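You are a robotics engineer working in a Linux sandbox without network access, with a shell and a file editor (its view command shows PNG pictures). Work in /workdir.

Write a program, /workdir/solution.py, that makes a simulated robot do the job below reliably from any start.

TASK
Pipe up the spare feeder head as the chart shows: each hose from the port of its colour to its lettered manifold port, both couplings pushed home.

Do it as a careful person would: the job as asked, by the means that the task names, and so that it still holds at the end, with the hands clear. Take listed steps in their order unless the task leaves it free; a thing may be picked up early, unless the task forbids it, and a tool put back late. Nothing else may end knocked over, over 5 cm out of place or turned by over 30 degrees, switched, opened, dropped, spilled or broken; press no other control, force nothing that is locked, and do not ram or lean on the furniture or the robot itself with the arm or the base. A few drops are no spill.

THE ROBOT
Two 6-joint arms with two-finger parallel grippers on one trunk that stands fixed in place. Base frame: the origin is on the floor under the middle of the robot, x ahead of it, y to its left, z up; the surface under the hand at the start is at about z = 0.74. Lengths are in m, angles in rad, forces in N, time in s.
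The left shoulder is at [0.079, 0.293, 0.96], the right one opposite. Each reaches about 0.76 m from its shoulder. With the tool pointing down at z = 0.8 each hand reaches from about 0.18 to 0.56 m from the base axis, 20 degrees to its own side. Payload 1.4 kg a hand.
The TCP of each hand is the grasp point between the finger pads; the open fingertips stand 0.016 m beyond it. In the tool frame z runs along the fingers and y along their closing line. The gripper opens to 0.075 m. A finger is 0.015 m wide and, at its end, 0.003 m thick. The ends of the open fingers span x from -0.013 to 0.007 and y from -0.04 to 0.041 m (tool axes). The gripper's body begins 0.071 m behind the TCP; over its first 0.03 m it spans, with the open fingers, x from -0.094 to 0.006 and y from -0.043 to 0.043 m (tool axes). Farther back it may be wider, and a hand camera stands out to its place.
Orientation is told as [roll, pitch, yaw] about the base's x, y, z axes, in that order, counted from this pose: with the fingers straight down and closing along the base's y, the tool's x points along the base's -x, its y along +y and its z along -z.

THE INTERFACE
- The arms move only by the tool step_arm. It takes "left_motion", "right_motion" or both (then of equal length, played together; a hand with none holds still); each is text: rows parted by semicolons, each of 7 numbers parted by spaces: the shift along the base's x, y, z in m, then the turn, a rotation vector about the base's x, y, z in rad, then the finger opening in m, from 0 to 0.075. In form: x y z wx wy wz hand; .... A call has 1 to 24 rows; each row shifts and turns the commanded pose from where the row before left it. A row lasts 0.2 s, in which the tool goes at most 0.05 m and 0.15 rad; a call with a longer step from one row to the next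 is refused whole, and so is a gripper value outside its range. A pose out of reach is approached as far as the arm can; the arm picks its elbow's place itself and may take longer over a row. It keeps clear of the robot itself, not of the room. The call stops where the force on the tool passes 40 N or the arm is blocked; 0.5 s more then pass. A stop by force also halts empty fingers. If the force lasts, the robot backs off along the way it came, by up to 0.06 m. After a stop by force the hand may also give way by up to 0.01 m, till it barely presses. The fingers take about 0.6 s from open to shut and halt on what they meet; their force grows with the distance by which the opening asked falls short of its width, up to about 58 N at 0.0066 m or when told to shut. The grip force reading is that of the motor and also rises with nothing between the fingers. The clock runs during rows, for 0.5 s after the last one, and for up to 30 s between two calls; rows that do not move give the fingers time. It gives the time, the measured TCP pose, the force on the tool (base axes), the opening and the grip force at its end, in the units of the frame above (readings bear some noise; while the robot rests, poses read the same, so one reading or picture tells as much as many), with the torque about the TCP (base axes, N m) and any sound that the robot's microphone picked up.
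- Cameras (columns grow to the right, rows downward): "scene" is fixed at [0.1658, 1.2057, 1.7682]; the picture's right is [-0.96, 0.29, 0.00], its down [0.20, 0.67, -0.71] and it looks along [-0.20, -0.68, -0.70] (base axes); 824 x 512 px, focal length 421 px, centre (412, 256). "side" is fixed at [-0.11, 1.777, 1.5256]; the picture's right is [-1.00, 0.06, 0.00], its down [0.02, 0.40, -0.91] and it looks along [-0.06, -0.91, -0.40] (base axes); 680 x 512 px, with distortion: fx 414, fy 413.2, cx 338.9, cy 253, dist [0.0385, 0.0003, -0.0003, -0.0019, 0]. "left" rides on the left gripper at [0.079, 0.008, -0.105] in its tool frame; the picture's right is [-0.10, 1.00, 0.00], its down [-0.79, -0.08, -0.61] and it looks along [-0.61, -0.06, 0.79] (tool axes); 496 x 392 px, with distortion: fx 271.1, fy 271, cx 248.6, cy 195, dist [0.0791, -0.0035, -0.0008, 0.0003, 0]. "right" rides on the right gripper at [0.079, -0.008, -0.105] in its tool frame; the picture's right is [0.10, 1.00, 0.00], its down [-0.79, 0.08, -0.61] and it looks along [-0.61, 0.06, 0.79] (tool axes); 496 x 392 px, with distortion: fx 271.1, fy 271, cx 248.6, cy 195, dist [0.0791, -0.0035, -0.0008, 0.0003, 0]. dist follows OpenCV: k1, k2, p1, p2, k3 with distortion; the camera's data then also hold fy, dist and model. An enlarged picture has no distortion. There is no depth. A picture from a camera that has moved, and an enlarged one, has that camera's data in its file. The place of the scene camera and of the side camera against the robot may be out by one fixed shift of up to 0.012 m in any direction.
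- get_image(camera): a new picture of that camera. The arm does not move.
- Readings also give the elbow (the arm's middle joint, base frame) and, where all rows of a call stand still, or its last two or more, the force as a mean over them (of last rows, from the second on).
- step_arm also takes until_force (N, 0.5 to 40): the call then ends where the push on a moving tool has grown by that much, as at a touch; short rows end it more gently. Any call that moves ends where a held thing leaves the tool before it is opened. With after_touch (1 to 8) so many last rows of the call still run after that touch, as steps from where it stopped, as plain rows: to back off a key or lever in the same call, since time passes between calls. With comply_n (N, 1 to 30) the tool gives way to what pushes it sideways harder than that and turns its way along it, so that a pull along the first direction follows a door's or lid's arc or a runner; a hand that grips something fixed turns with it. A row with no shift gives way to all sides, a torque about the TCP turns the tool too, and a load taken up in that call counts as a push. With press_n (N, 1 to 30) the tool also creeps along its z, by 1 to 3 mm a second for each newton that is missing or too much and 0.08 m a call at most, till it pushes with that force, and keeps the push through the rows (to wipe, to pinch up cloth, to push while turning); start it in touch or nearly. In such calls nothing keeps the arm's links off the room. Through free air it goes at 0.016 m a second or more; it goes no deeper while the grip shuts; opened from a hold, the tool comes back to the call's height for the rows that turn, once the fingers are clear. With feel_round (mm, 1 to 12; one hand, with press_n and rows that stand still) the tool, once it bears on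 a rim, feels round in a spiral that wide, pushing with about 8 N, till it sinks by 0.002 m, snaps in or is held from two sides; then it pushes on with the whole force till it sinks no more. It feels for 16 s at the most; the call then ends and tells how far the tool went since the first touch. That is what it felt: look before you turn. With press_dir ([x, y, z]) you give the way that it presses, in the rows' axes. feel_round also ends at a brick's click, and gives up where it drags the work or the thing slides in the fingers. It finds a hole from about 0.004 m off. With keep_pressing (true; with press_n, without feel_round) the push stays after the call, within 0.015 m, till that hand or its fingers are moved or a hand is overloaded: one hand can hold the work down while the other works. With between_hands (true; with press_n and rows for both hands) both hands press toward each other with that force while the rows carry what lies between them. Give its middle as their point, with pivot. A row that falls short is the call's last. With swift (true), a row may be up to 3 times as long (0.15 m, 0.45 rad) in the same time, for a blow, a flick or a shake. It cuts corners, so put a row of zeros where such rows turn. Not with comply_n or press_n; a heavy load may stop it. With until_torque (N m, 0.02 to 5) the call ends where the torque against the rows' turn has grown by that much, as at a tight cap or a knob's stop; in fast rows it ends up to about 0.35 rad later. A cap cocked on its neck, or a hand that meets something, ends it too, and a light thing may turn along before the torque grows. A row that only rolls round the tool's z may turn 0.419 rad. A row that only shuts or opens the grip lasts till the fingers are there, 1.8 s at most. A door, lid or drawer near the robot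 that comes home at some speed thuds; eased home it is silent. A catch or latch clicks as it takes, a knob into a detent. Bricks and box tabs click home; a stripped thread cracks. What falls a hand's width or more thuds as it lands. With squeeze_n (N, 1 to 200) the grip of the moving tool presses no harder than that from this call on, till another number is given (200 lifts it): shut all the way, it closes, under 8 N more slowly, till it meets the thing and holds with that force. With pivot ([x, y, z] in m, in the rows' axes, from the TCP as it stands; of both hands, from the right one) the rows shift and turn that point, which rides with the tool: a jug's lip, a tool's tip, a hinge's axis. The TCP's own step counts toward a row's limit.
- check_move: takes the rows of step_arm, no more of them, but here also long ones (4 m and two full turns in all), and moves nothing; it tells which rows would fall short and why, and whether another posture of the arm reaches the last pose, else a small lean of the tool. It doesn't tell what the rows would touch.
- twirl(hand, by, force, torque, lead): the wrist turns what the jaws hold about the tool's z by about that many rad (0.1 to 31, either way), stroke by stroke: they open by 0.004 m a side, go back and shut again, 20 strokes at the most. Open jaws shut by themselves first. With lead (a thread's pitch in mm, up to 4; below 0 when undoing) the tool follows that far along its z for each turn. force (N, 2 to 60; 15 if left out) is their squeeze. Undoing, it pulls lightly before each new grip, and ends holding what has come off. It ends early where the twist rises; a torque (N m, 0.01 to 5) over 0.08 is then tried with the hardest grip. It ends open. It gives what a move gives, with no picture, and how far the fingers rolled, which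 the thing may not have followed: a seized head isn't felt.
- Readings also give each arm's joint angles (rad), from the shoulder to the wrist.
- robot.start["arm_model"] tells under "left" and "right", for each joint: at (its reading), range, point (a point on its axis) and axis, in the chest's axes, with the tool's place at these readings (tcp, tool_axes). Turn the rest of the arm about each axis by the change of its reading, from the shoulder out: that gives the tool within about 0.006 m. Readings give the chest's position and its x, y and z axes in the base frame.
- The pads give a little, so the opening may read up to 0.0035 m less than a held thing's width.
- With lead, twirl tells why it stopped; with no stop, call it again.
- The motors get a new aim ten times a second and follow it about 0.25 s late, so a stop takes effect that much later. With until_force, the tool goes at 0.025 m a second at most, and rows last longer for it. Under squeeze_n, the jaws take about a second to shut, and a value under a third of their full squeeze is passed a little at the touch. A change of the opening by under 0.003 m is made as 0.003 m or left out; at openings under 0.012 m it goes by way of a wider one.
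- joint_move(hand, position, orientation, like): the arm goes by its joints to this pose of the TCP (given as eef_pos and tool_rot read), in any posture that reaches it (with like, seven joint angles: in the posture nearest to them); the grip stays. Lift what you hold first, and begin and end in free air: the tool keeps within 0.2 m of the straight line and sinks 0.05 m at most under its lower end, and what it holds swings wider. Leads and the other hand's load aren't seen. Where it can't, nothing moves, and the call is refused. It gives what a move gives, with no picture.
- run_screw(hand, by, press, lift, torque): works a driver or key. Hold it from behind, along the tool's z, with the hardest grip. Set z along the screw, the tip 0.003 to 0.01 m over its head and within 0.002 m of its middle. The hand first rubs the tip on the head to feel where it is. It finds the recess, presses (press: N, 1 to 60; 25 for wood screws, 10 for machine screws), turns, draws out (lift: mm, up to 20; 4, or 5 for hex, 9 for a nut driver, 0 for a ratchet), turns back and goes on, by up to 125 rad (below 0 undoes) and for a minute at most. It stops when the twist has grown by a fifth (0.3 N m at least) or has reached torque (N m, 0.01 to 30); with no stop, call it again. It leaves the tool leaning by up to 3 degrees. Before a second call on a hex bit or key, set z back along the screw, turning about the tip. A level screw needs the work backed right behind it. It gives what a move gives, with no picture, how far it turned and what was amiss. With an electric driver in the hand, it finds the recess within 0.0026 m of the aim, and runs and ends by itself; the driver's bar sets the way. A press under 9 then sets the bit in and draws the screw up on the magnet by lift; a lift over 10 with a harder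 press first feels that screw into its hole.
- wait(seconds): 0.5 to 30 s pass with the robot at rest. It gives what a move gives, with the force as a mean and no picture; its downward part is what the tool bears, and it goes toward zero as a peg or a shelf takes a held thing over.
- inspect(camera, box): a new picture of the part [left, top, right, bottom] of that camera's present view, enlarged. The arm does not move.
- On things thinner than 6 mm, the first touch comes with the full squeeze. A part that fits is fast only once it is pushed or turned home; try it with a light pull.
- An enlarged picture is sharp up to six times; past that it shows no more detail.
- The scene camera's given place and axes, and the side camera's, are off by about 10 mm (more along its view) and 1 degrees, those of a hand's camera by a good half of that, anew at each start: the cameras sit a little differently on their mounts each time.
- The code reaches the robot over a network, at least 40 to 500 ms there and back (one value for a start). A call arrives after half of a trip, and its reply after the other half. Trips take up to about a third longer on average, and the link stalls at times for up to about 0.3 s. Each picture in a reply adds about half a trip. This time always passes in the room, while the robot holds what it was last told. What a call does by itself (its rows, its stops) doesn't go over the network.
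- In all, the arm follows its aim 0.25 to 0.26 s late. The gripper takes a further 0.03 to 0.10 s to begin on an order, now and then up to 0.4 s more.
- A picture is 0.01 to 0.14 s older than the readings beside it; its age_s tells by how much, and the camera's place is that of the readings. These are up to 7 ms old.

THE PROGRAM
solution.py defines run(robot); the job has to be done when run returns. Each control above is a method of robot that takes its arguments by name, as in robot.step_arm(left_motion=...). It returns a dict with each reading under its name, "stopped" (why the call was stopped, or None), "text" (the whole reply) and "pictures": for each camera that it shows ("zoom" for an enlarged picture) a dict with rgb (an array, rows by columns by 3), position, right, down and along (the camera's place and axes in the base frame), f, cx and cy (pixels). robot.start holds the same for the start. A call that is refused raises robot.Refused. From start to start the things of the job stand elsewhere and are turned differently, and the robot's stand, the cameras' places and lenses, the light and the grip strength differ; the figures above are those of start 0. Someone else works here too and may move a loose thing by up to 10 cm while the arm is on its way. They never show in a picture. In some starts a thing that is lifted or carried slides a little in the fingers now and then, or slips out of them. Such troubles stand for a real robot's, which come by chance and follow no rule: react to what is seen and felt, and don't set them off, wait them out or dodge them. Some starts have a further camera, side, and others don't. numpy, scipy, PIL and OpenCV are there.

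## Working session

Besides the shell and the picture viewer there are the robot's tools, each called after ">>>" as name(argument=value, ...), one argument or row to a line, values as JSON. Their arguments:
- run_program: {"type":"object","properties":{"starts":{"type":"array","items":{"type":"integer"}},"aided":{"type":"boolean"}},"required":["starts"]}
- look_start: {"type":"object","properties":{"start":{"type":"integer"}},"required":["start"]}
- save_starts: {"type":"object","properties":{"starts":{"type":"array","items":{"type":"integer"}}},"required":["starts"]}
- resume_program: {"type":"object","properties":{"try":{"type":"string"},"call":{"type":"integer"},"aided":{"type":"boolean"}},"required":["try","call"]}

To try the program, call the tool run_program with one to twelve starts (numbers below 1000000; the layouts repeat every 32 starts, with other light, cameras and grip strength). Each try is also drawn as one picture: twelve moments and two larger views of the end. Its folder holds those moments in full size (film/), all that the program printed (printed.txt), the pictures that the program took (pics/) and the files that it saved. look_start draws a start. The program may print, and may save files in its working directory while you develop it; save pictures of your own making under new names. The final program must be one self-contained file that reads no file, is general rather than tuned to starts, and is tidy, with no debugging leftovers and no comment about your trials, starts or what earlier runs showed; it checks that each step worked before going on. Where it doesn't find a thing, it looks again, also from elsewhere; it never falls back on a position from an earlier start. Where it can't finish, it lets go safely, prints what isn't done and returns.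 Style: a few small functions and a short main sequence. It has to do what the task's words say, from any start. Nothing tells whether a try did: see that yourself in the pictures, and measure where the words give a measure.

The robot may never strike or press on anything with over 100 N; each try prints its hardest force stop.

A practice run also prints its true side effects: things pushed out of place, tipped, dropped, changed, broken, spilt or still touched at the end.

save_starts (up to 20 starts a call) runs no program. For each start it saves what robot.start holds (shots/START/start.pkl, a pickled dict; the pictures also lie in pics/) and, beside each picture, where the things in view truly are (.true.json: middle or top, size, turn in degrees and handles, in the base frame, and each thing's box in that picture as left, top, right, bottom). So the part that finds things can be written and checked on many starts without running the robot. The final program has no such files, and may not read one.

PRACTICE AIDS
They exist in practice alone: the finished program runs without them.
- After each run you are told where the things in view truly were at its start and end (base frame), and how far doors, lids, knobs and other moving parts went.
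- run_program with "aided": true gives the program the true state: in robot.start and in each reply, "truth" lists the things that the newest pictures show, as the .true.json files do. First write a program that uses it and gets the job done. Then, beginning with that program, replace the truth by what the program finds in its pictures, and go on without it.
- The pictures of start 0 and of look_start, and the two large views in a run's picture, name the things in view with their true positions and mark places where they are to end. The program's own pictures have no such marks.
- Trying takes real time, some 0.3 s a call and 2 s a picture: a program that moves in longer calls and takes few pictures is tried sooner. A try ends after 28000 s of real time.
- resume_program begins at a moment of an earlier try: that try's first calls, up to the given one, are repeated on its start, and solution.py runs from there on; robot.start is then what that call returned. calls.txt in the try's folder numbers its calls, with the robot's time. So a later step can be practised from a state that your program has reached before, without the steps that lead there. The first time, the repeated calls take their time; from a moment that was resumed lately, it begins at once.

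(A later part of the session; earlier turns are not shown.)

```bash
cd /workdir && cat src/p2_head.py src/p3_fit.py
```

```text
# ---------------------------------------------------------------- colours

# Hue in degrees and saturation of each colour, after dividing by the bench's own colour.
HUES = {"red": (0, 1.1), "yellow": (43, 0.72), "green": (136, 0.52), "blue": (-133, 0.7)}


def light_and_chroma(image):
    light = image.mean(axis=-1) + 0.03
    red, green, blue = np.moveaxis(image, -1, 0) / light
    return light, (2 * red - green - blue) / 6 ** 0.5 + 1j * (green - blue) / 2 ** 0.5


def share(colour, image, ground=1.0):
    """How much of this colour each pixel holds, from 0 to 1. In the image the bench is (1, 1, 1)."""
    light, chroma = light_and_chroma(image)
    if colour == "white":
        return np.float32(np.clip((light / ground - 1.1) / 0.35, 0, 1) * np.clip((0.3 - abs(chroma)) / 0.12, 0, 1))
    hue, full = HUES[colour]
    chroma = chroma * np.exp(-1j * np.radians(hue))
    return np.float32(np.clip(1.4 * (chroma.real - 1.8 * abs(chroma.imag)) / full - 0.1, 0, 1))


def bench_colour(shot):
    """The colour of the bare bench in this picture: its known tint, as bright as it shows here."""
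    pixels = shot.rgb[:len(shot.rgb) // 2:3, ::3].reshape(-1, 3) / shot.arm.tint
    light = pixels.mean(axis=1)
    plain = np.linalg.norm(pixels - light[:, None], axis=1) < 0.055 * light
    return np.float32(shot.arm.tint * np.median(light[plain] if plain.mean() > 0.05 else light))


# ---------------------------------------------------------------- the head, and calibration on it

# The head's frame has its origin in the middle manifold port, x into the ports and y to the left.
PORT_Y = np.array([185, 140, 90, 45, 0, -45, -90, -140, -185, -230]) / 1000
PORT_HEIGHT = 0.040
MANIFOLD = [2, 3, 4, 5, 6]
COLOURED = [0, 1, 7, 8, 9]
FACE_STEP = 0.0005


def ports(head):
    return place(head, np.outer(PORT_Y, LEFT))


def disc(radius):
    """A round kernel with a soft edge; the radius is in pixels."""
    span = np.arange(-15, 16)
    return np.clip(radius + 0.5 - np.hypot(*np.meshgrid(span, span)), 0, 1).astype(np.float32)


def holes(shot, head, ys, zs):
    """Pixels of the dark, round holes that show in this part of the head's face."""
    light = shot.sample(place(head, grid(zs, ys)[..., ::-1])).max(axis=2)
    core, rim = disc(0.0046 / FACE_STEP), disc(0.007 / FACE_STEP)
    match = cv2.filter2D(light, -1, (rim - core) / (rim - core).sum() - core / core.sum())
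    soft = cv2.GaussianBlur(light, (0, 0), 1.5)
    peaks = (match == cv2.dilate(match, np.ones((21, 21)))) & (match > 4)
    circle = about(UP, np.arange(0, 360, 15))[:, :2, 0].T / FACE_STEP
    found = []
    for row, col in np.argwhere(peaks[20:-20, 20:-20]) + 20:
        inner, outer = (soft[tuple(np.rint(circle * radius + [[row], [col]]).astype(int))] for radius in (0.002, 0.009))
        if outer.min() > 1.45 * inner.max() + 4 and outer.max() < 1.6 * outer.min():
            fine = [(a - c) / (2 * (a - 2 * b + c)) * FACE_STEP
                    for a, b, c in (match[row - 1:row + 2, col], match[row, col - 1:col + 2])]
            found.append(shot.pixels(place(head, [0, ys[col] + fine[1], zs[row] + fine[0]])))
    return found


def ring_colours(shot, spots, radius):
    """The colour on a circle round each of these points of the head's face."""
    return np.median(shot.sample(spots[:, None] + radius * about(AHEAD, np.arange(0, 360, 15)) @ UP), axis=1)


def match_row(shot, pixels):
    """Match holes to the row of ports: a score, the head's pose, and the pixel of each port that shows."""
    spots = shot.on_level(pixels, BENCH + PORT_HEIGHT)
    ring, beyond = ring_colours(shot, spots, 0.013), ring_colours(shot, spots, 0.0175)
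    ringed = np.linalg.norm(ring - beyond, axis=1) > 0.12 * np.linalg.norm(beyond, axis=1)
    unlike = np.isin(np.arange(len(PORT_Y)), MANIFOLD)[:, None] == ringed
    spots = spots[:, 0] + 1j * spots[:, 1]
    one, other, left, right = np.int32(combinations(*[range(len(spots))] * 2, *[range(len(PORT_Y))] * 2)).T
    along = (spots[one] - spots[other]) / np.maximum(PORT_Y[left] - PORT_Y[right], 1e-9)
    middle = spots[one] - along * PORT_Y[left]
    gaps = abs((middle[:, None] + along[:, None] * PORT_Y)[..., None] - spots) + unlike
    scores = np.exp(-(gaps.min(axis=2) / 0.005) ** 2).sum(axis=1) * (abs(abs(along) - 1) < 0.12) * (along.imag > 0.8)
    best = scores.argmax()
    head = frame([middle[best].real, middle[best].imag, BENCH + PORT_HEIGHT], turn(UP * np.angle(along[best] / 1j)))
    return scores[best], head, {i: pixels[gap.argmin()] for i, gap in enumerate(gaps[best]) if gap.min() < 0.007}


def search_head(shot):
    """Look for the row of ports anywhere in a picture whose camera may be well askew."""
    pixels, matches, askew = [], [(0, None, {})], copy(shot)
    for ahead in (0.14, 0.18, 0.22, 0.27, 0.33):
        wall = frame([shot.eye[0] + ahead, shot.eye[1], BENCH + PORT_HEIGHT])
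        for pixel in holes(shot, wall, np.arange(-0.36, 0.36, FACE_STEP), np.arange(-0.09, 0.08, FACE_STEP)):
            if all(np.linalg.norm(pixel - other) > 8 for other in pixels):
                pixels.append(pixel)
    for error in combinations(range(-12, 13, 4), range(-12, 13, 4), [0]) if pixels else []:
        askew.pose = frame(shot.eye, turn(np.radians(error)) @ shot.pose[:3, :3])
        matches.append(match_row(askew, np.array(pixels)))
    _, head, seen = max(matches, key=lambda match: match[0])
    return (head, seen) if len(seen) >= 5 and 0 < len(set(seen) & set(MANIFOLD)) < len(seen) else (None, {})


def ports_near(shot, head, within):
    """The pixel of each port that shows within this distance of where it is expected."""
    span = np.arange(-within - 0.011, within + 0.011, FACE_STEP)
    found = {index: holes(shot, head, span + y, span) for index, y in enumerate(PORT_Y)}
    return {index: pixels[0] for index, pixels in found.items() if len(pixels) == 1}


# The corners of the open fingertips that stand out farthest in the hand's picture, in tool axes.
TIP_CORNERS = np.array([[0.0065, -0.0391, 0.0148], [0.0065, 0.0391, 0.0148]])


def fingertip_pixels(opened, shut):
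    """The two open fingertips, from two pictures of the same place; None if they don't stand out."""
    ratio = np.divide(*(cv2.GaussianBlur(shot.rgb.max(axis=2) + 1, (0, 0), 0.8) for shot in (opened, shut)))
    ratio /= np.median(ratio)
    cover = np.clip((0.95 - ratio) / (0.95 - np.percentile(ratio, 3)), 0, 1)
    _, labels, sizes, _ = cv2.connectedComponentsWithStats(
        cv2.morphologyEx(np.uint8(cover > 0.45), cv2.MORPH_OPEN, np.ones((3, 3))))
    tips = []
    for label in 1 + np.argsort(sizes[1:, cv2.CC_STAT_AREA])[-2:]:
        rows, cols = np.nonzero(labels == label)
        top = max(rows.min(), 3)
        col = cols[rows < top + 4].mean()
        tips.append([col, top + 2.5 - cover[top - 3:top + 3, int(col):int(col) + 2].mean(axis=1).sum()])
    tips, expected = np.array(sorted(tips)), opened.pixels(place(opened.tool_read, TIP_CORNERS), opened.read)
    return tips if len(tips) == 2 and np.abs(tips - expected).max() < 0.2 * opened.focal[0] else None


def whitening(shot, points):
    """Weighs the misses of these points' pixels, given that each joint has a little play."""
    _, pivots, axes = shot.arm.chain(shot.joints)
    base = shot.pixels(points)
    slopes = np.array([(shot.pixels(points - 1e-4 * np.cross(axis, points - pivot)) - base).ravel() / 1e-4
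                       for pivot, axis in zip(pivots, axes)])
    slopes *= np.radians([0.1, 0.1, 0.1, 0.15, 0.2, 0.15])[:, None]
    return np.linalg.inv(np.linalg.cholesky(slopes.T @ slopes + np.eye(base.size) * (0.001 * shot.focal[0]) ** 2))


class Calibration:
    """Fits the head's pose, and each arm's joint offsets and camera mount, to what was seen."""
    SPREAD = np.r_[np.radians([1, 1, 1, 2.5, 2.5, 2.5]), 0.005, 0.005, 0.009, np.radians([0.5, 0.5, 0.5, 0.3])]
    # Views of the ports: y along the head, distance, yaw, tilt, roll.
    VIEWS = {"left": [(0.08, 0.22, 0, 35, 0), (0, 0.28, 0, 35, 45), (-0.1, 0.28, -25, 35, -50), (-0.15, 0.22, 0, 33, 0),
                      (0.1, 0.26, -35, 20, 0), (0, 0.3, 0, 25, 0), (0.1, 0.25, 0, 30, -40), (-0.1, 0.25, -30, 30, 20)],
             "right": [(-0.12, 0.24, 0, 33, 0), (-0.12, 0.29, 10, 25, 0), (-0.14, 0.27, 10, 35, 45),
                       (-0.14, 0.27, 10, 35, -45), (-0.17, 0.24, 40, 25, 0), (-0.06, 0.26, 25, 35, 0),
                       (-0.17, 0.22, 0, 25, 0), (-0.1, 0.28, 30, 30, 30)]}

    def __init__(self, arms):
        self.arms, self.head = arms, None
        self.sightings, self.tips = [], []

    def misfit(self, values):
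        self.head = frame(values[:3], turn(UP * values[3]))
        errors = values[4:].reshape(len(self.arms), -1)
        for arm, error in zip(self.arms, errors):
            arm.offsets, arm.mount, arm.play_angle = error[:6], error[6:12], error[12]
        misses = [(errors / self.SPREAD).ravel(), [(values[2] - BENCH - PORT_HEIGHT) / 0.0004]]
        for shot, indices, pixels, weight in self.sightings:
            shot.update()
            misses.append(weight @ (shot.pixels(ports(self.head)[indices]) - pixels).ravel())
        for shot, pixels in self.tips:
            miss = shot.pixels(place(shot.tool_read, TIP_CORNERS), shot.read @ nudge(shot.arm.mount)) - pixels
            misses.append(miss.ravel() / shot.focal[0] / 0.001)
        return np.concatenate(misses)

    def fit(self):
        start = np.r_[self.head[:3, 3], change(frame(), self.head)[5],
                      np.ravel([np.r_[arm.offsets, arm.mount, arm.play_angle] for arm in self.arms])]
        self.misfit(least_squares(self.misfit, start, x_scale=0.01, max_nfev=12).x)

    def add(self, shot, seen):
        """Take in the ports seen in a picture, but for those that don't fit. False if too few do."""
        while len(seen) >= 4:
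            indices, pixels = list(seen), np.array(list(seen.values()))
            self.sightings.append((shot, indices, pixels, whitening(shot, ports(self.head)[indices])))
            self.fit()
            misses = np.linalg.norm(shot.pixels(ports(self.head)[indices]) - pixels, axis=1)
            dbg('sighting', shot.arm.side, indices, misses.max().round(1))
            if misses.max() < 5:
                return True
            self.sightings.pop()
            del seen[indices[misses.argmax()]]
        self.fit()
        return False

    def sight_fingertips(self, arm):
        """Find the fingertips in the hand's picture, and the bench's tint behind them."""
        for y in (0.09, 0.0, 0.18):
            arm.grip = WIDE
            arm.travel(frame([0.30, y + 0.06 * arm.sign, 0.87], FINGERS_DOWN))
            opened = arm.look([115, 50, 385, 215])
            arm.set_grip(0.0)
            tips = fingertip_pixels(opened, arm.look([115, 50, 385, 215]))
            if tips is not None:
                self.tips.append((opened, tips))
                colour = np.median(opened.rgb.reshape(-1, 3), axis=0)
                arm.tint = colour / colour.mean()
                return
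        raise Failure("the %s camera doesn't show the fingertips" % arm.side)

    def find_head(self, arm):
        for y, tilt in ((0.19, 25), (0.05, 25), (0.33, 25), (0.15, 40), (-0.1, 30)):
            arm.travel(frame([0.32, y, 0.95], hand_axes(0, tilt)))
            shot = arm.look()
            self.head, seen = search_head(shot)
            if seen and self.add(shot, seen):
                return
        raise Failure("the feeder head wasn't found")

    def sight_ports(self, arm):
        good = 0
        for y, *view in self.VIEWS[arm.side]:
            arm.travel(view_of(place(self.head, LEFT * y), *view))
            shot = arm.look()
            good += self.add(shot, ports_near(shot, self.head, 0.015) if good > 1 else search_head(shot)[1])
            if good == 5:
                break
        if good < 3:
            raise Failure("the %s camera doesn't show the ports" % arm.side)

    def coloured_ports(self):
        """The port of each colour."""
        rings = {index: [] for index in COLOURED}
        for shot, indices, *_ in self.sightings:
            for index, ring in zip(indices, ring_colours(shot, ports(self.head)[indices], 0.012) / bench_colour(shot)):
                rings.get(index, []).append(ring)
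        rings = np.array([np.median(ring or [np.ones(3)], axis=0) for ring in rings.values()])
        found = {colour: COLOURED[share(colour, rings).argmax()] for colour in HUES if share(colour, rings).max() > 0.3}
        rest = set(COLOURED) - set(found.values())
        if len(rest) > 1:
            raise Failure("the ports' colours can't be told apart")
        return {**found, "white": rest.pop()}


def chart_rows(shot, head):
    """The colours of the chart's bars from row A down to row E; None if they don't all show."""
    sheet = head @ frame([0.33, 0, 0.09], about(LEFT, -55) @ FINGERS_DOWN)
    image = shot.sample(place(sheet, grid(np.arange(-0.2, 0.2, 0.001), np.arange(0.3, -0.3, -0.001)))) / bench_colour(shot)
    light, chroma = light_and_chroma(image)
    paper = cv2.morphologyEx(np.uint8((light > 1.3) & (abs(chroma) < 0.3)), cv2.MORPH_CLOSE, np.ones((30, 1)))
    starts = {}
    for colour in HUES:
        bars = cv2.morphologyEx(np.uint8(share(colour, image) * paper > 0.4), cv2.MORPH_OPEN, np.ones((3, 25)))
        count, labels, sizes, _ = cv2.connectedComponentsWithStats(bars)
        if count < 2:
            return None
        rows, cols = np.nonzero(labels == 1 + sizes[1:, cv2.CC_STAT_AREA].argmax())
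        starts[colour] = np.array([rows[cols < cols.min() + 5].mean(), cols.min()])
    order = sorted(starts, key=lambda colour: starts[colour][0])
    steps = np.diff([starts[colour][0] for colour in order])
    row, col = np.int32(2 * starts[order[0]] - starts[order[1]])
    letter_above = np.mean(light[row - 8:row + 8, col - 22:col - 6] < 0.9) > 0.5
    order.insert(steps.argmax() + 1 if steps.max() > 1.5 * steps.min() else 0 if letter_above else 4, "white")
    dbg('chart', starts, letter_above)
    return order if np.ptp([col for _, col in starts.values()]) < 0.8 * steps.sum() else None


def read_chart(arm, head):
    """The manifold port of each colour."""
    for yaw, tilt in ((0, 42), (-15, 42), (15, 50)):
        arm.travel(view_of(place(head, [0.3, 0, 0.03]), 0.47, yaw, tilt))
        order = chart_rows(arm.look(), head)
        if order:
            return dict(zip(order, MANIFOLD))
    raise Failure("the chart can't be read")


# ---------------------------------------------------------------- shapes, and fitting them to pictures

# A coupling's frame has its origin in the shoulder that meets the port, and x along the stem.
STEM, BODY, FERRULE, HALF_WIDTH = 0.014, 0.028, 0.008, 0.008
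HOSE_LENGTH, HOSE_RADIUS = 0.43, 0.0033
FRONT = about(AHEAD, np.arange(22.5, 360, 45)) @ LEFT * HALF_WIDTH / 0.924
REAR = FRONT - AHEAD * BODY

# Boxes in the head's frame: the base plate, the port blocks, and the gauge and nozzles on them.
HEAD_BOXES = np.array([[[-0.006, -0.255, -0.04], [0.07, 0.21, -0.032]], [[0, -0.25, -0.04], [0.05, 0.205, 0.026]],
                       [[0.04, -0.021, -0.04], [0.066, 0.021, 0.053]]]
                      + [[[0.02, y - 0.014, -0.04], [0.06, y + 0.014, 0.053]] for y in PORT_Y[COLOURED]])
PLUGGED_BOX = np.array([[-0.05, -0.01, -0.01], [0, 0.01, 0.01]])


def finger_corners(width):
    """The corners of each finger at this opening, in tool axes."""
    side = np.array([[x, width / 2 + y, z] for x, thick, z in (
        (0.007, 0.003, 0.015), (-0.005, 0.003, 0.015), (0.007, 0.028, -0.058), (-0.086, 0.028, -0.058)) for y in (0, thick)])
    return np.array([side, side * [1, -1, 1]])


def pieces(corners, parts):
    """A line through these corners, cut into short pieces: (start, end) for each."""
    corners = np.asarray(corners, float)
    steps = np.linspace(0, len(corners) - 1, (len(corners) - 1) * parts + 1)
    points = np.transpose([np.interp(steps, np.arange(len(corners)), column) for column in corners.T])
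    return np.stack([points[:-1], points[1:]], axis=1)


def arc(x, radius, half_angle, count):
    """Pieces of a circle round the x axis, to both sides of its top."""
    return pieces(AHEAD * x + about(AHEAD, np.linspace(-half_angle, half_angle, count + 1)) @ UP * radius, 1)


HELD_EDGES = np.concatenate([pieces(FRONT[:4], 4), pieces(REAR[:4], 4), pieces(REAR[4:6], 3), pieces(REAR[6:], 3),
                             pieces([FRONT[1], REAR[1]], 3), pieces([FRONT[2], REAR[2]], 3),
                             arc(-BODY, 0.0055, 80, 6), arc(-BODY - FERRULE, 0.0045, 100, 8)])
PORT_EDGES = np.concatenate([arc(0, 0.0075, 150, 16), arc(0, 0.0044, 180, 16)])


def outline(shot, coupling):
    """The edges of a coupling's body that stand out against what is behind it."""
    corners = np.vstack([FRONT, REAR])
    hull = cv2.convexHull(np.float32(shot.pixels(place(coupling, corners))), returnPoints=False).ravel()
    return np.concatenate([pieces(ends, 1 + int(np.linalg.norm(ends[1] - ends[0]) / 0.005))
                           for ends in corners[np.c_[hull, np.roll(hull, 1)]]])


def fit_edges(shot, pose, edges, spread, image=None):
    """Shift and turn a pose, by about spread (mm, degrees), till its edges lie on the picture's; and how well they do."""
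    image = np.sqrt(shot.rgb) if image is None else image
    spread = np.r_[np.divide(spread[:3], 1000), np.radians(spread[3:])] + 1e-7
    random, reach, total = np.random.default_rng(0), 90, np.zeros(6)
    for scale in (1.0, 0.25):
        def middles(six):
            return shot.pixels(place(pose @ nudge(total + six), edges.mean(axis=1)))
        ends = shot.pixels(place(pose @ nudge(total), edges))
        normals = unit(ends[:, 1] - ends[:, 0] + 1e-9)[:, ::-1] * [1, -1]
        slopes = np.array([((middles(1e-4 * step) - middles(0 * step)) * normals).sum(axis=1) / 1e-4 for step in np.eye(6)])
        across = np.arange(-reach, reach + 1)[:, None] * normals[:, None]
        profiles = np.mean([cv2.remap(image, np.float32(across + (ends[:, :1] * (1 - t) + ends[:, 1:] * t)), None,
                                      cv2.INTER_LINEAR, borderMode=cv2.BORDER_REPLICATE)
                            for t in np.linspace(0.1, 0.9, 7)], axis=0).reshape(len(edges), 2 * reach + 1, -1)
        contrast = np.linalg.norm(gaussian_filter1d(profiles, 1.3, axis=1, order=1), axis=2)
        contrast = contrast / (contrast + 0.25)
        tries = random.normal(size=(8000, 6)) * spread * scale
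        for blur in np.geomspace(3 * scale + 0.5, 0.5, 12):
            at = np.clip(tries @ slopes + reach, 0, 2 * reach) + np.arange(len(edges)) * (2 * reach + 1)
            flat = gaussian_filter1d(contrast, blur, axis=1).ravel()
            fits = np.interp(at, np.arange(len(flat)), flat).mean(axis=1)
            order = np.argsort(0.002 * (((total + tries) / spread) ** 2).sum(axis=1) - fits)
            best, fit = tries[order[0]], fits[order[0]]
            one, two, three = tries[order[random.integers(60, size=(3, 800))]]
            tries = np.vstack([tries[order[:60]], one + 0.5 * (two - three)])
        total = total + best
    return pose @ nudge(total), fit
```

```bash
cd /workdir && cat src/p4_see.py
```

```text
# ---------------------------------------------------------------- what lies on the bench

# A loose end of a hose: the coupling's pose, and points 6 mm apart along the hose from there.
End = namedtuple("End", "coupling hose")

# Points round the middle of a lying coupling in mm, and how much its colour counts at them.
FLANKS = combinations([-9, -3, 3, 9], [-5.5, 5.5], [0])
SURROUND = [(combinations([-12, -4, 4, 12], [-15, 15], [0]), -0.4), (combinations([28, 33], [-5, 0, 5], [0]), -0.5),
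            (combinations([-28, -33], [-8, 8], [0]), -0.5), (combinations([-29, -33, -37], [0], [0]), 0.3)]


def fill_hull(image, points, value):
    cv2.fillConvexPoly(image, cv2.convexHull(np.int32(np.rint(np.clip(points, -9999, 9999)))), value)


class Bench:
    """The bench from above, each part as it was last seen."""
    STEP, CORNER = 0.0015, np.array([0.14, -0.50])
    POINTS = grid(np.arange(0.14, 0.82, STEP), np.arange(-0.50, 0.82, STEP)) + UP * (BENCH + 0.006)

    def __init__(self, head):
        self.head, self.plugged = head, set()
        self.image, self.known = np.ones(self.POINTS.shape, np.float32), np.zeros(self.POINTS.shape[:2], bool)

    @property
    def boxes(self):
        return [*HEAD_BOXES, *(PLUGGED_BOX + LEFT * PORT_Y[index] for index in self.plugged)]

    def cells(self, points):
        return ((np.asarray(points)[..., :2] - self.CORNER) / self.STEP)[..., ::-1]

    def at(self, layer, points):
        cells = self.cells(points)
        return map_coordinates(layer, [cells[..., 1], cells[..., 0]], order=1)

    def visible(self, shot):
        """Where the picture shows the bench steeply enough, past the fingers and the head."""
        free = np.ones(shot.rgb.shape[:2], np.float32)
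        for finger in finger_corners(shot.width):
            fill_hull(free, shot.pixels(place(shot.tool, finger)), 0)
        free[int(shot.pixels(place(shot.tool, [0.007, 0, -0.058]))[1]):] = 0
        seen = (shot.sample(self.POINTS, cv2.erode(free, np.ones((9, 9)))) > 0.99) & (unit(shot.eye - self.POINTS)[..., 2] > 0.5)
        seen = np.uint8(seen)
        for box in self.boxes:
            corners = place(self.head, combinations(*box.T))
            stretch = (shot.eye[2] - self.POINTS[0, 0, 2]) / np.maximum(shot.eye[2] - corners[:, 2:], 0.01)
            fill_hull(seen, self.cells(shot.eye + (corners - shot.eye) * stretch), 0)
        return cv2.erode(seen, np.ones((5, 5))) > 0

    def see(self, shot):
        self.shot, self.seen = shot, self.visible(shot)
        self.image[self.seen] = (shot.sample(self.POINTS) / bench_colour(shot))[self.seen]
        self.known |= self.seen
        self.sort_out()

    def sort_out(self):
        """Tell the bare bench from small things on it and from large ones, which may be tall."""
        light, chroma = light_and_chroma(self.image)
        self.ground = cv2.medianBlur(np.uint8(np.clip(light * 100, 1, 255)), 41) / np.float32(100)
        things = (abs(light - 1) > 0.4) | (abs(chroma) > 0.27)
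        crowded = cv2.blur(np.float32(things), (31, 31)) > 0.72 * cv2.blur(np.float32(self.known), (31, 31))
        large = cv2.dilate(cv2.erode(np.uint8(crowded & self.known), np.ones((9, 9))), np.ones((23, 23)))
        self.open = cv2.dilate(large, np.ones((5, 5))) == 0
        self.tall = np.float32(large * (self.POINTS[..., 0] > 0.28))
        self.clutter = np.float32(things | (light > 1.3 * self.ground))

    def taken(self):
        """Where not to lay anything: on other things, before the plugged ports, and on what hasn't been seen."""
        x, y, _ = np.moveaxis(seen_from(self.head, self.POINTS), -1, 0)
        plugged = PORT_Y[list(self.plugged)]
        piped = (abs(x + 0.08) < 0.08) & (y > min(plugged, default=1) - 0.005) & (y < max(plugged, default=-1) + 0.005)
        return cv2.blur(np.float32(self.clutter + self.tall + 0.2 * piped + 0.05 * ~self.known), (7, 7))

    def layer(self, colour):
        return share(colour, self.image, self.ground) * self.open

    def strands(self, colour):
        """The layer of a colour without patches that are too wide for a hose."""
        layer = self.layer(colour)
        return layer * (cv2.dilate(cv2.erode(layer, np.uint8(disc(6.5))), np.uint8(disc(10))) < 0.4)

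    def forget(self, colour):
        self.image[cv2.dilate(self.layer(colour), np.ones((7, 7))) > 0.3] = 1
        self.sort_out()

    def where(self, colour):
        """The place round which most of this colour was seen."""
        amount = cv2.GaussianBlur(np.float32(self.strands(colour) > 0.5), (0, 0), 50, borderType=cv2.BORDER_CONSTANT)
        return self.POINTS[np.unravel_index(amount.argmax(), amount.shape)]

    def ends(self, colour):
        """The loose ends of this colour in the latest picture, the clearest first."""
        layer, strands, found = self.layer(colour), self.strands(colour), []
        thick = cv2.erode(cv2.morphologyEx(layer * self.seen, cv2.MORPH_CLOSE, np.uint8(disc(3.5))), np.uint8(disc(3.5)))
        tries = combinations(*[np.arange(-0.012, 0.013, 0.002)] * 2, [0], np.arange(0, 360, 10))
        while thick.max() > 0.5:
            row, col = np.unravel_index(thick.argmax(), thick.shape)
            cv2.circle(thick, (int(col), int(row)), 10, 0, -1)
            poses = frame(self.POINTS[row, col] + tries[:, :3], about(UP, tries[:, 3]))
            scores = self.at(layer, place(poses, FLANKS / 1000)).reshape(-1, 4, 2).min(axis=2).mean(axis=1)
            scores += sum(weight * self.at(layer, place(poses, points / 1000)).mean(axis=1) for points, weight in SURROUND)
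            if scores.max() > 0.7:
                pose = poses[scores.argmax()] @ frame([BODY / 2, 0, BENCH + HALF_WIDTH - self.POINTS[0, 0, 2]])
                pose, fit = self.refine(colour, pose)
                options = [End(way, self.follow(strands, way)) for way in (pose, pose @ frame(-AHEAD * BODY, about(UP, 180)))]
                end = max(options, key=lambda option: self.at(layer, option.hose[:8]).sum())
                dbg('cand', colour, end.coupling[:2, 3], heading(end.coupling[:, 0]).round(), scores.max().round(2), fit.round(2), [len(o.hose) for o in options])
                if len(end.hose) > 4 and fit > 0.55:
                    found.append((scores.max() + fit, end))
        ends = []
        for _, end in sorted(found, key=lambda entry: -entry[0]):
            if all(np.linalg.norm(middle(end.coupling) - middle(other.coupling)) > 0.016 for other in ends):
                ends.append(end)
        return ends

    def stretches(self, colour):
        """A long stretch of this hose, as an end from each side, for when its couplings don't show."""
        layer = self.strands(colour)
        lines = cv2.blur(layer, (3, 3)) * self.seen * cv2.GaussianBlur(layer, (0, 0), 25) * (cv2.blur(layer, (11, 11)) < 0.55)
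        seeds = frame(self.POINTS[np.unravel_index(lines.argmax(), lines.shape)], about(UP, np.arange(0, 180, 10)))
        seed = seeds[self.at(layer, place(seeds, np.outer(np.linspace(-0.015, 0.015, 11), AHEAD))).sum(axis=1).argmax()]
        ahead = frame([BODY + FERRULE, 0, BENCH + HALF_WIDTH - seed[2, 3]])
        one, other = (self.follow(layer, seed @ frame(axes=about(UP, way)) @ ahead) for way in (0, 180))
        hose = np.vstack([one[::-1], other[1:]])
        if len(hose) < 25 or self.at(layer, hose).mean() < 0.6:
            return []
        return [End(frame(way[0], about(UP, heading(way[0] - way[6]))), way[6:]) for way in (hose, hose[::-1])]

    def hose_near(self, colour, site):
        """Where the hose that was expected at this site lies in the latest picture; nothing if it isn't there."""
        layer = self.strands(colour) * self.seen
        aside, yaw = combinations(np.arange(-0.025, 0.026, 0.001), np.arange(-40, 41, 5)).T
        poses = site @ frame(aside[:, None] * LEFT, about(UP, yaw))
        across = self.at(layer, place(poses, combinations([-12, -6, 0, 6, 12], [-9, -3, 0, 3, 9], [0]) / 1000))
        scores = across.reshape(-1, 5, 5).mean(axis=1) @ [-0.3, 0.3, 0.4, 0.3, -0.3] - 5 * abs(aside)
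        return [poses[scores.argmax()]] if scores.max() > 0.35 else []

    def refine(self, colour, coupling):
        image = 6 * share(colour, self.shot.rgb / bench_colour(self.shot), self.at(self.ground, middle(coupling)[None])[0])
        centred = frame(AHEAD * BODY / 2)
        edges = place(centred, outline(self.shot, coupling))
        pose, fit = fit_edges(self.shot, coupling @ np.linalg.inv(centred), edges, [3, 2, 0, 0, 0, 6], image)
        return pose @ centred, fit

    def follow(self, layer, coupling):
        """Points 6 mm apart along the hose that leaves this coupling."""
        paths = place(coupling, [[[-BODY - FERRULE, 0, HOSE_RADIUS - HALF_WIDTH]]])
        yaws, scores, bends = heading(-coupling[None, :, 0]), np.zeros(1), np.arange(-36, 37, 3)
        best_score, best = 0, paths[0]
        while paths.shape[1] < HOSE_LENGTH / 0.006 and scores[0] > best_score - 2:
            yaws = yaws[:, None] + bends
            steps = paths[:, -1:] + 0.006 * about(UP, yaws) @ AHEAD
            scores = scores[:, None] + self.at(layer, steps) - 0.3 - (bends / 52) ** 2
            kept = np.unravel_index(np.argsort(-scores, axis=None)[:60], scores.shape)
            paths, yaws, scores = np.hstack([paths[kept[0]], steps[kept][:, None]]), yaws[kept], scores[kept]
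            if scores[0] > best_score:
                best_score, best = scores[0], paths[0]
        return best


def middle(coupling):
    return place(coupling, -AHEAD * BODY / 2)
```

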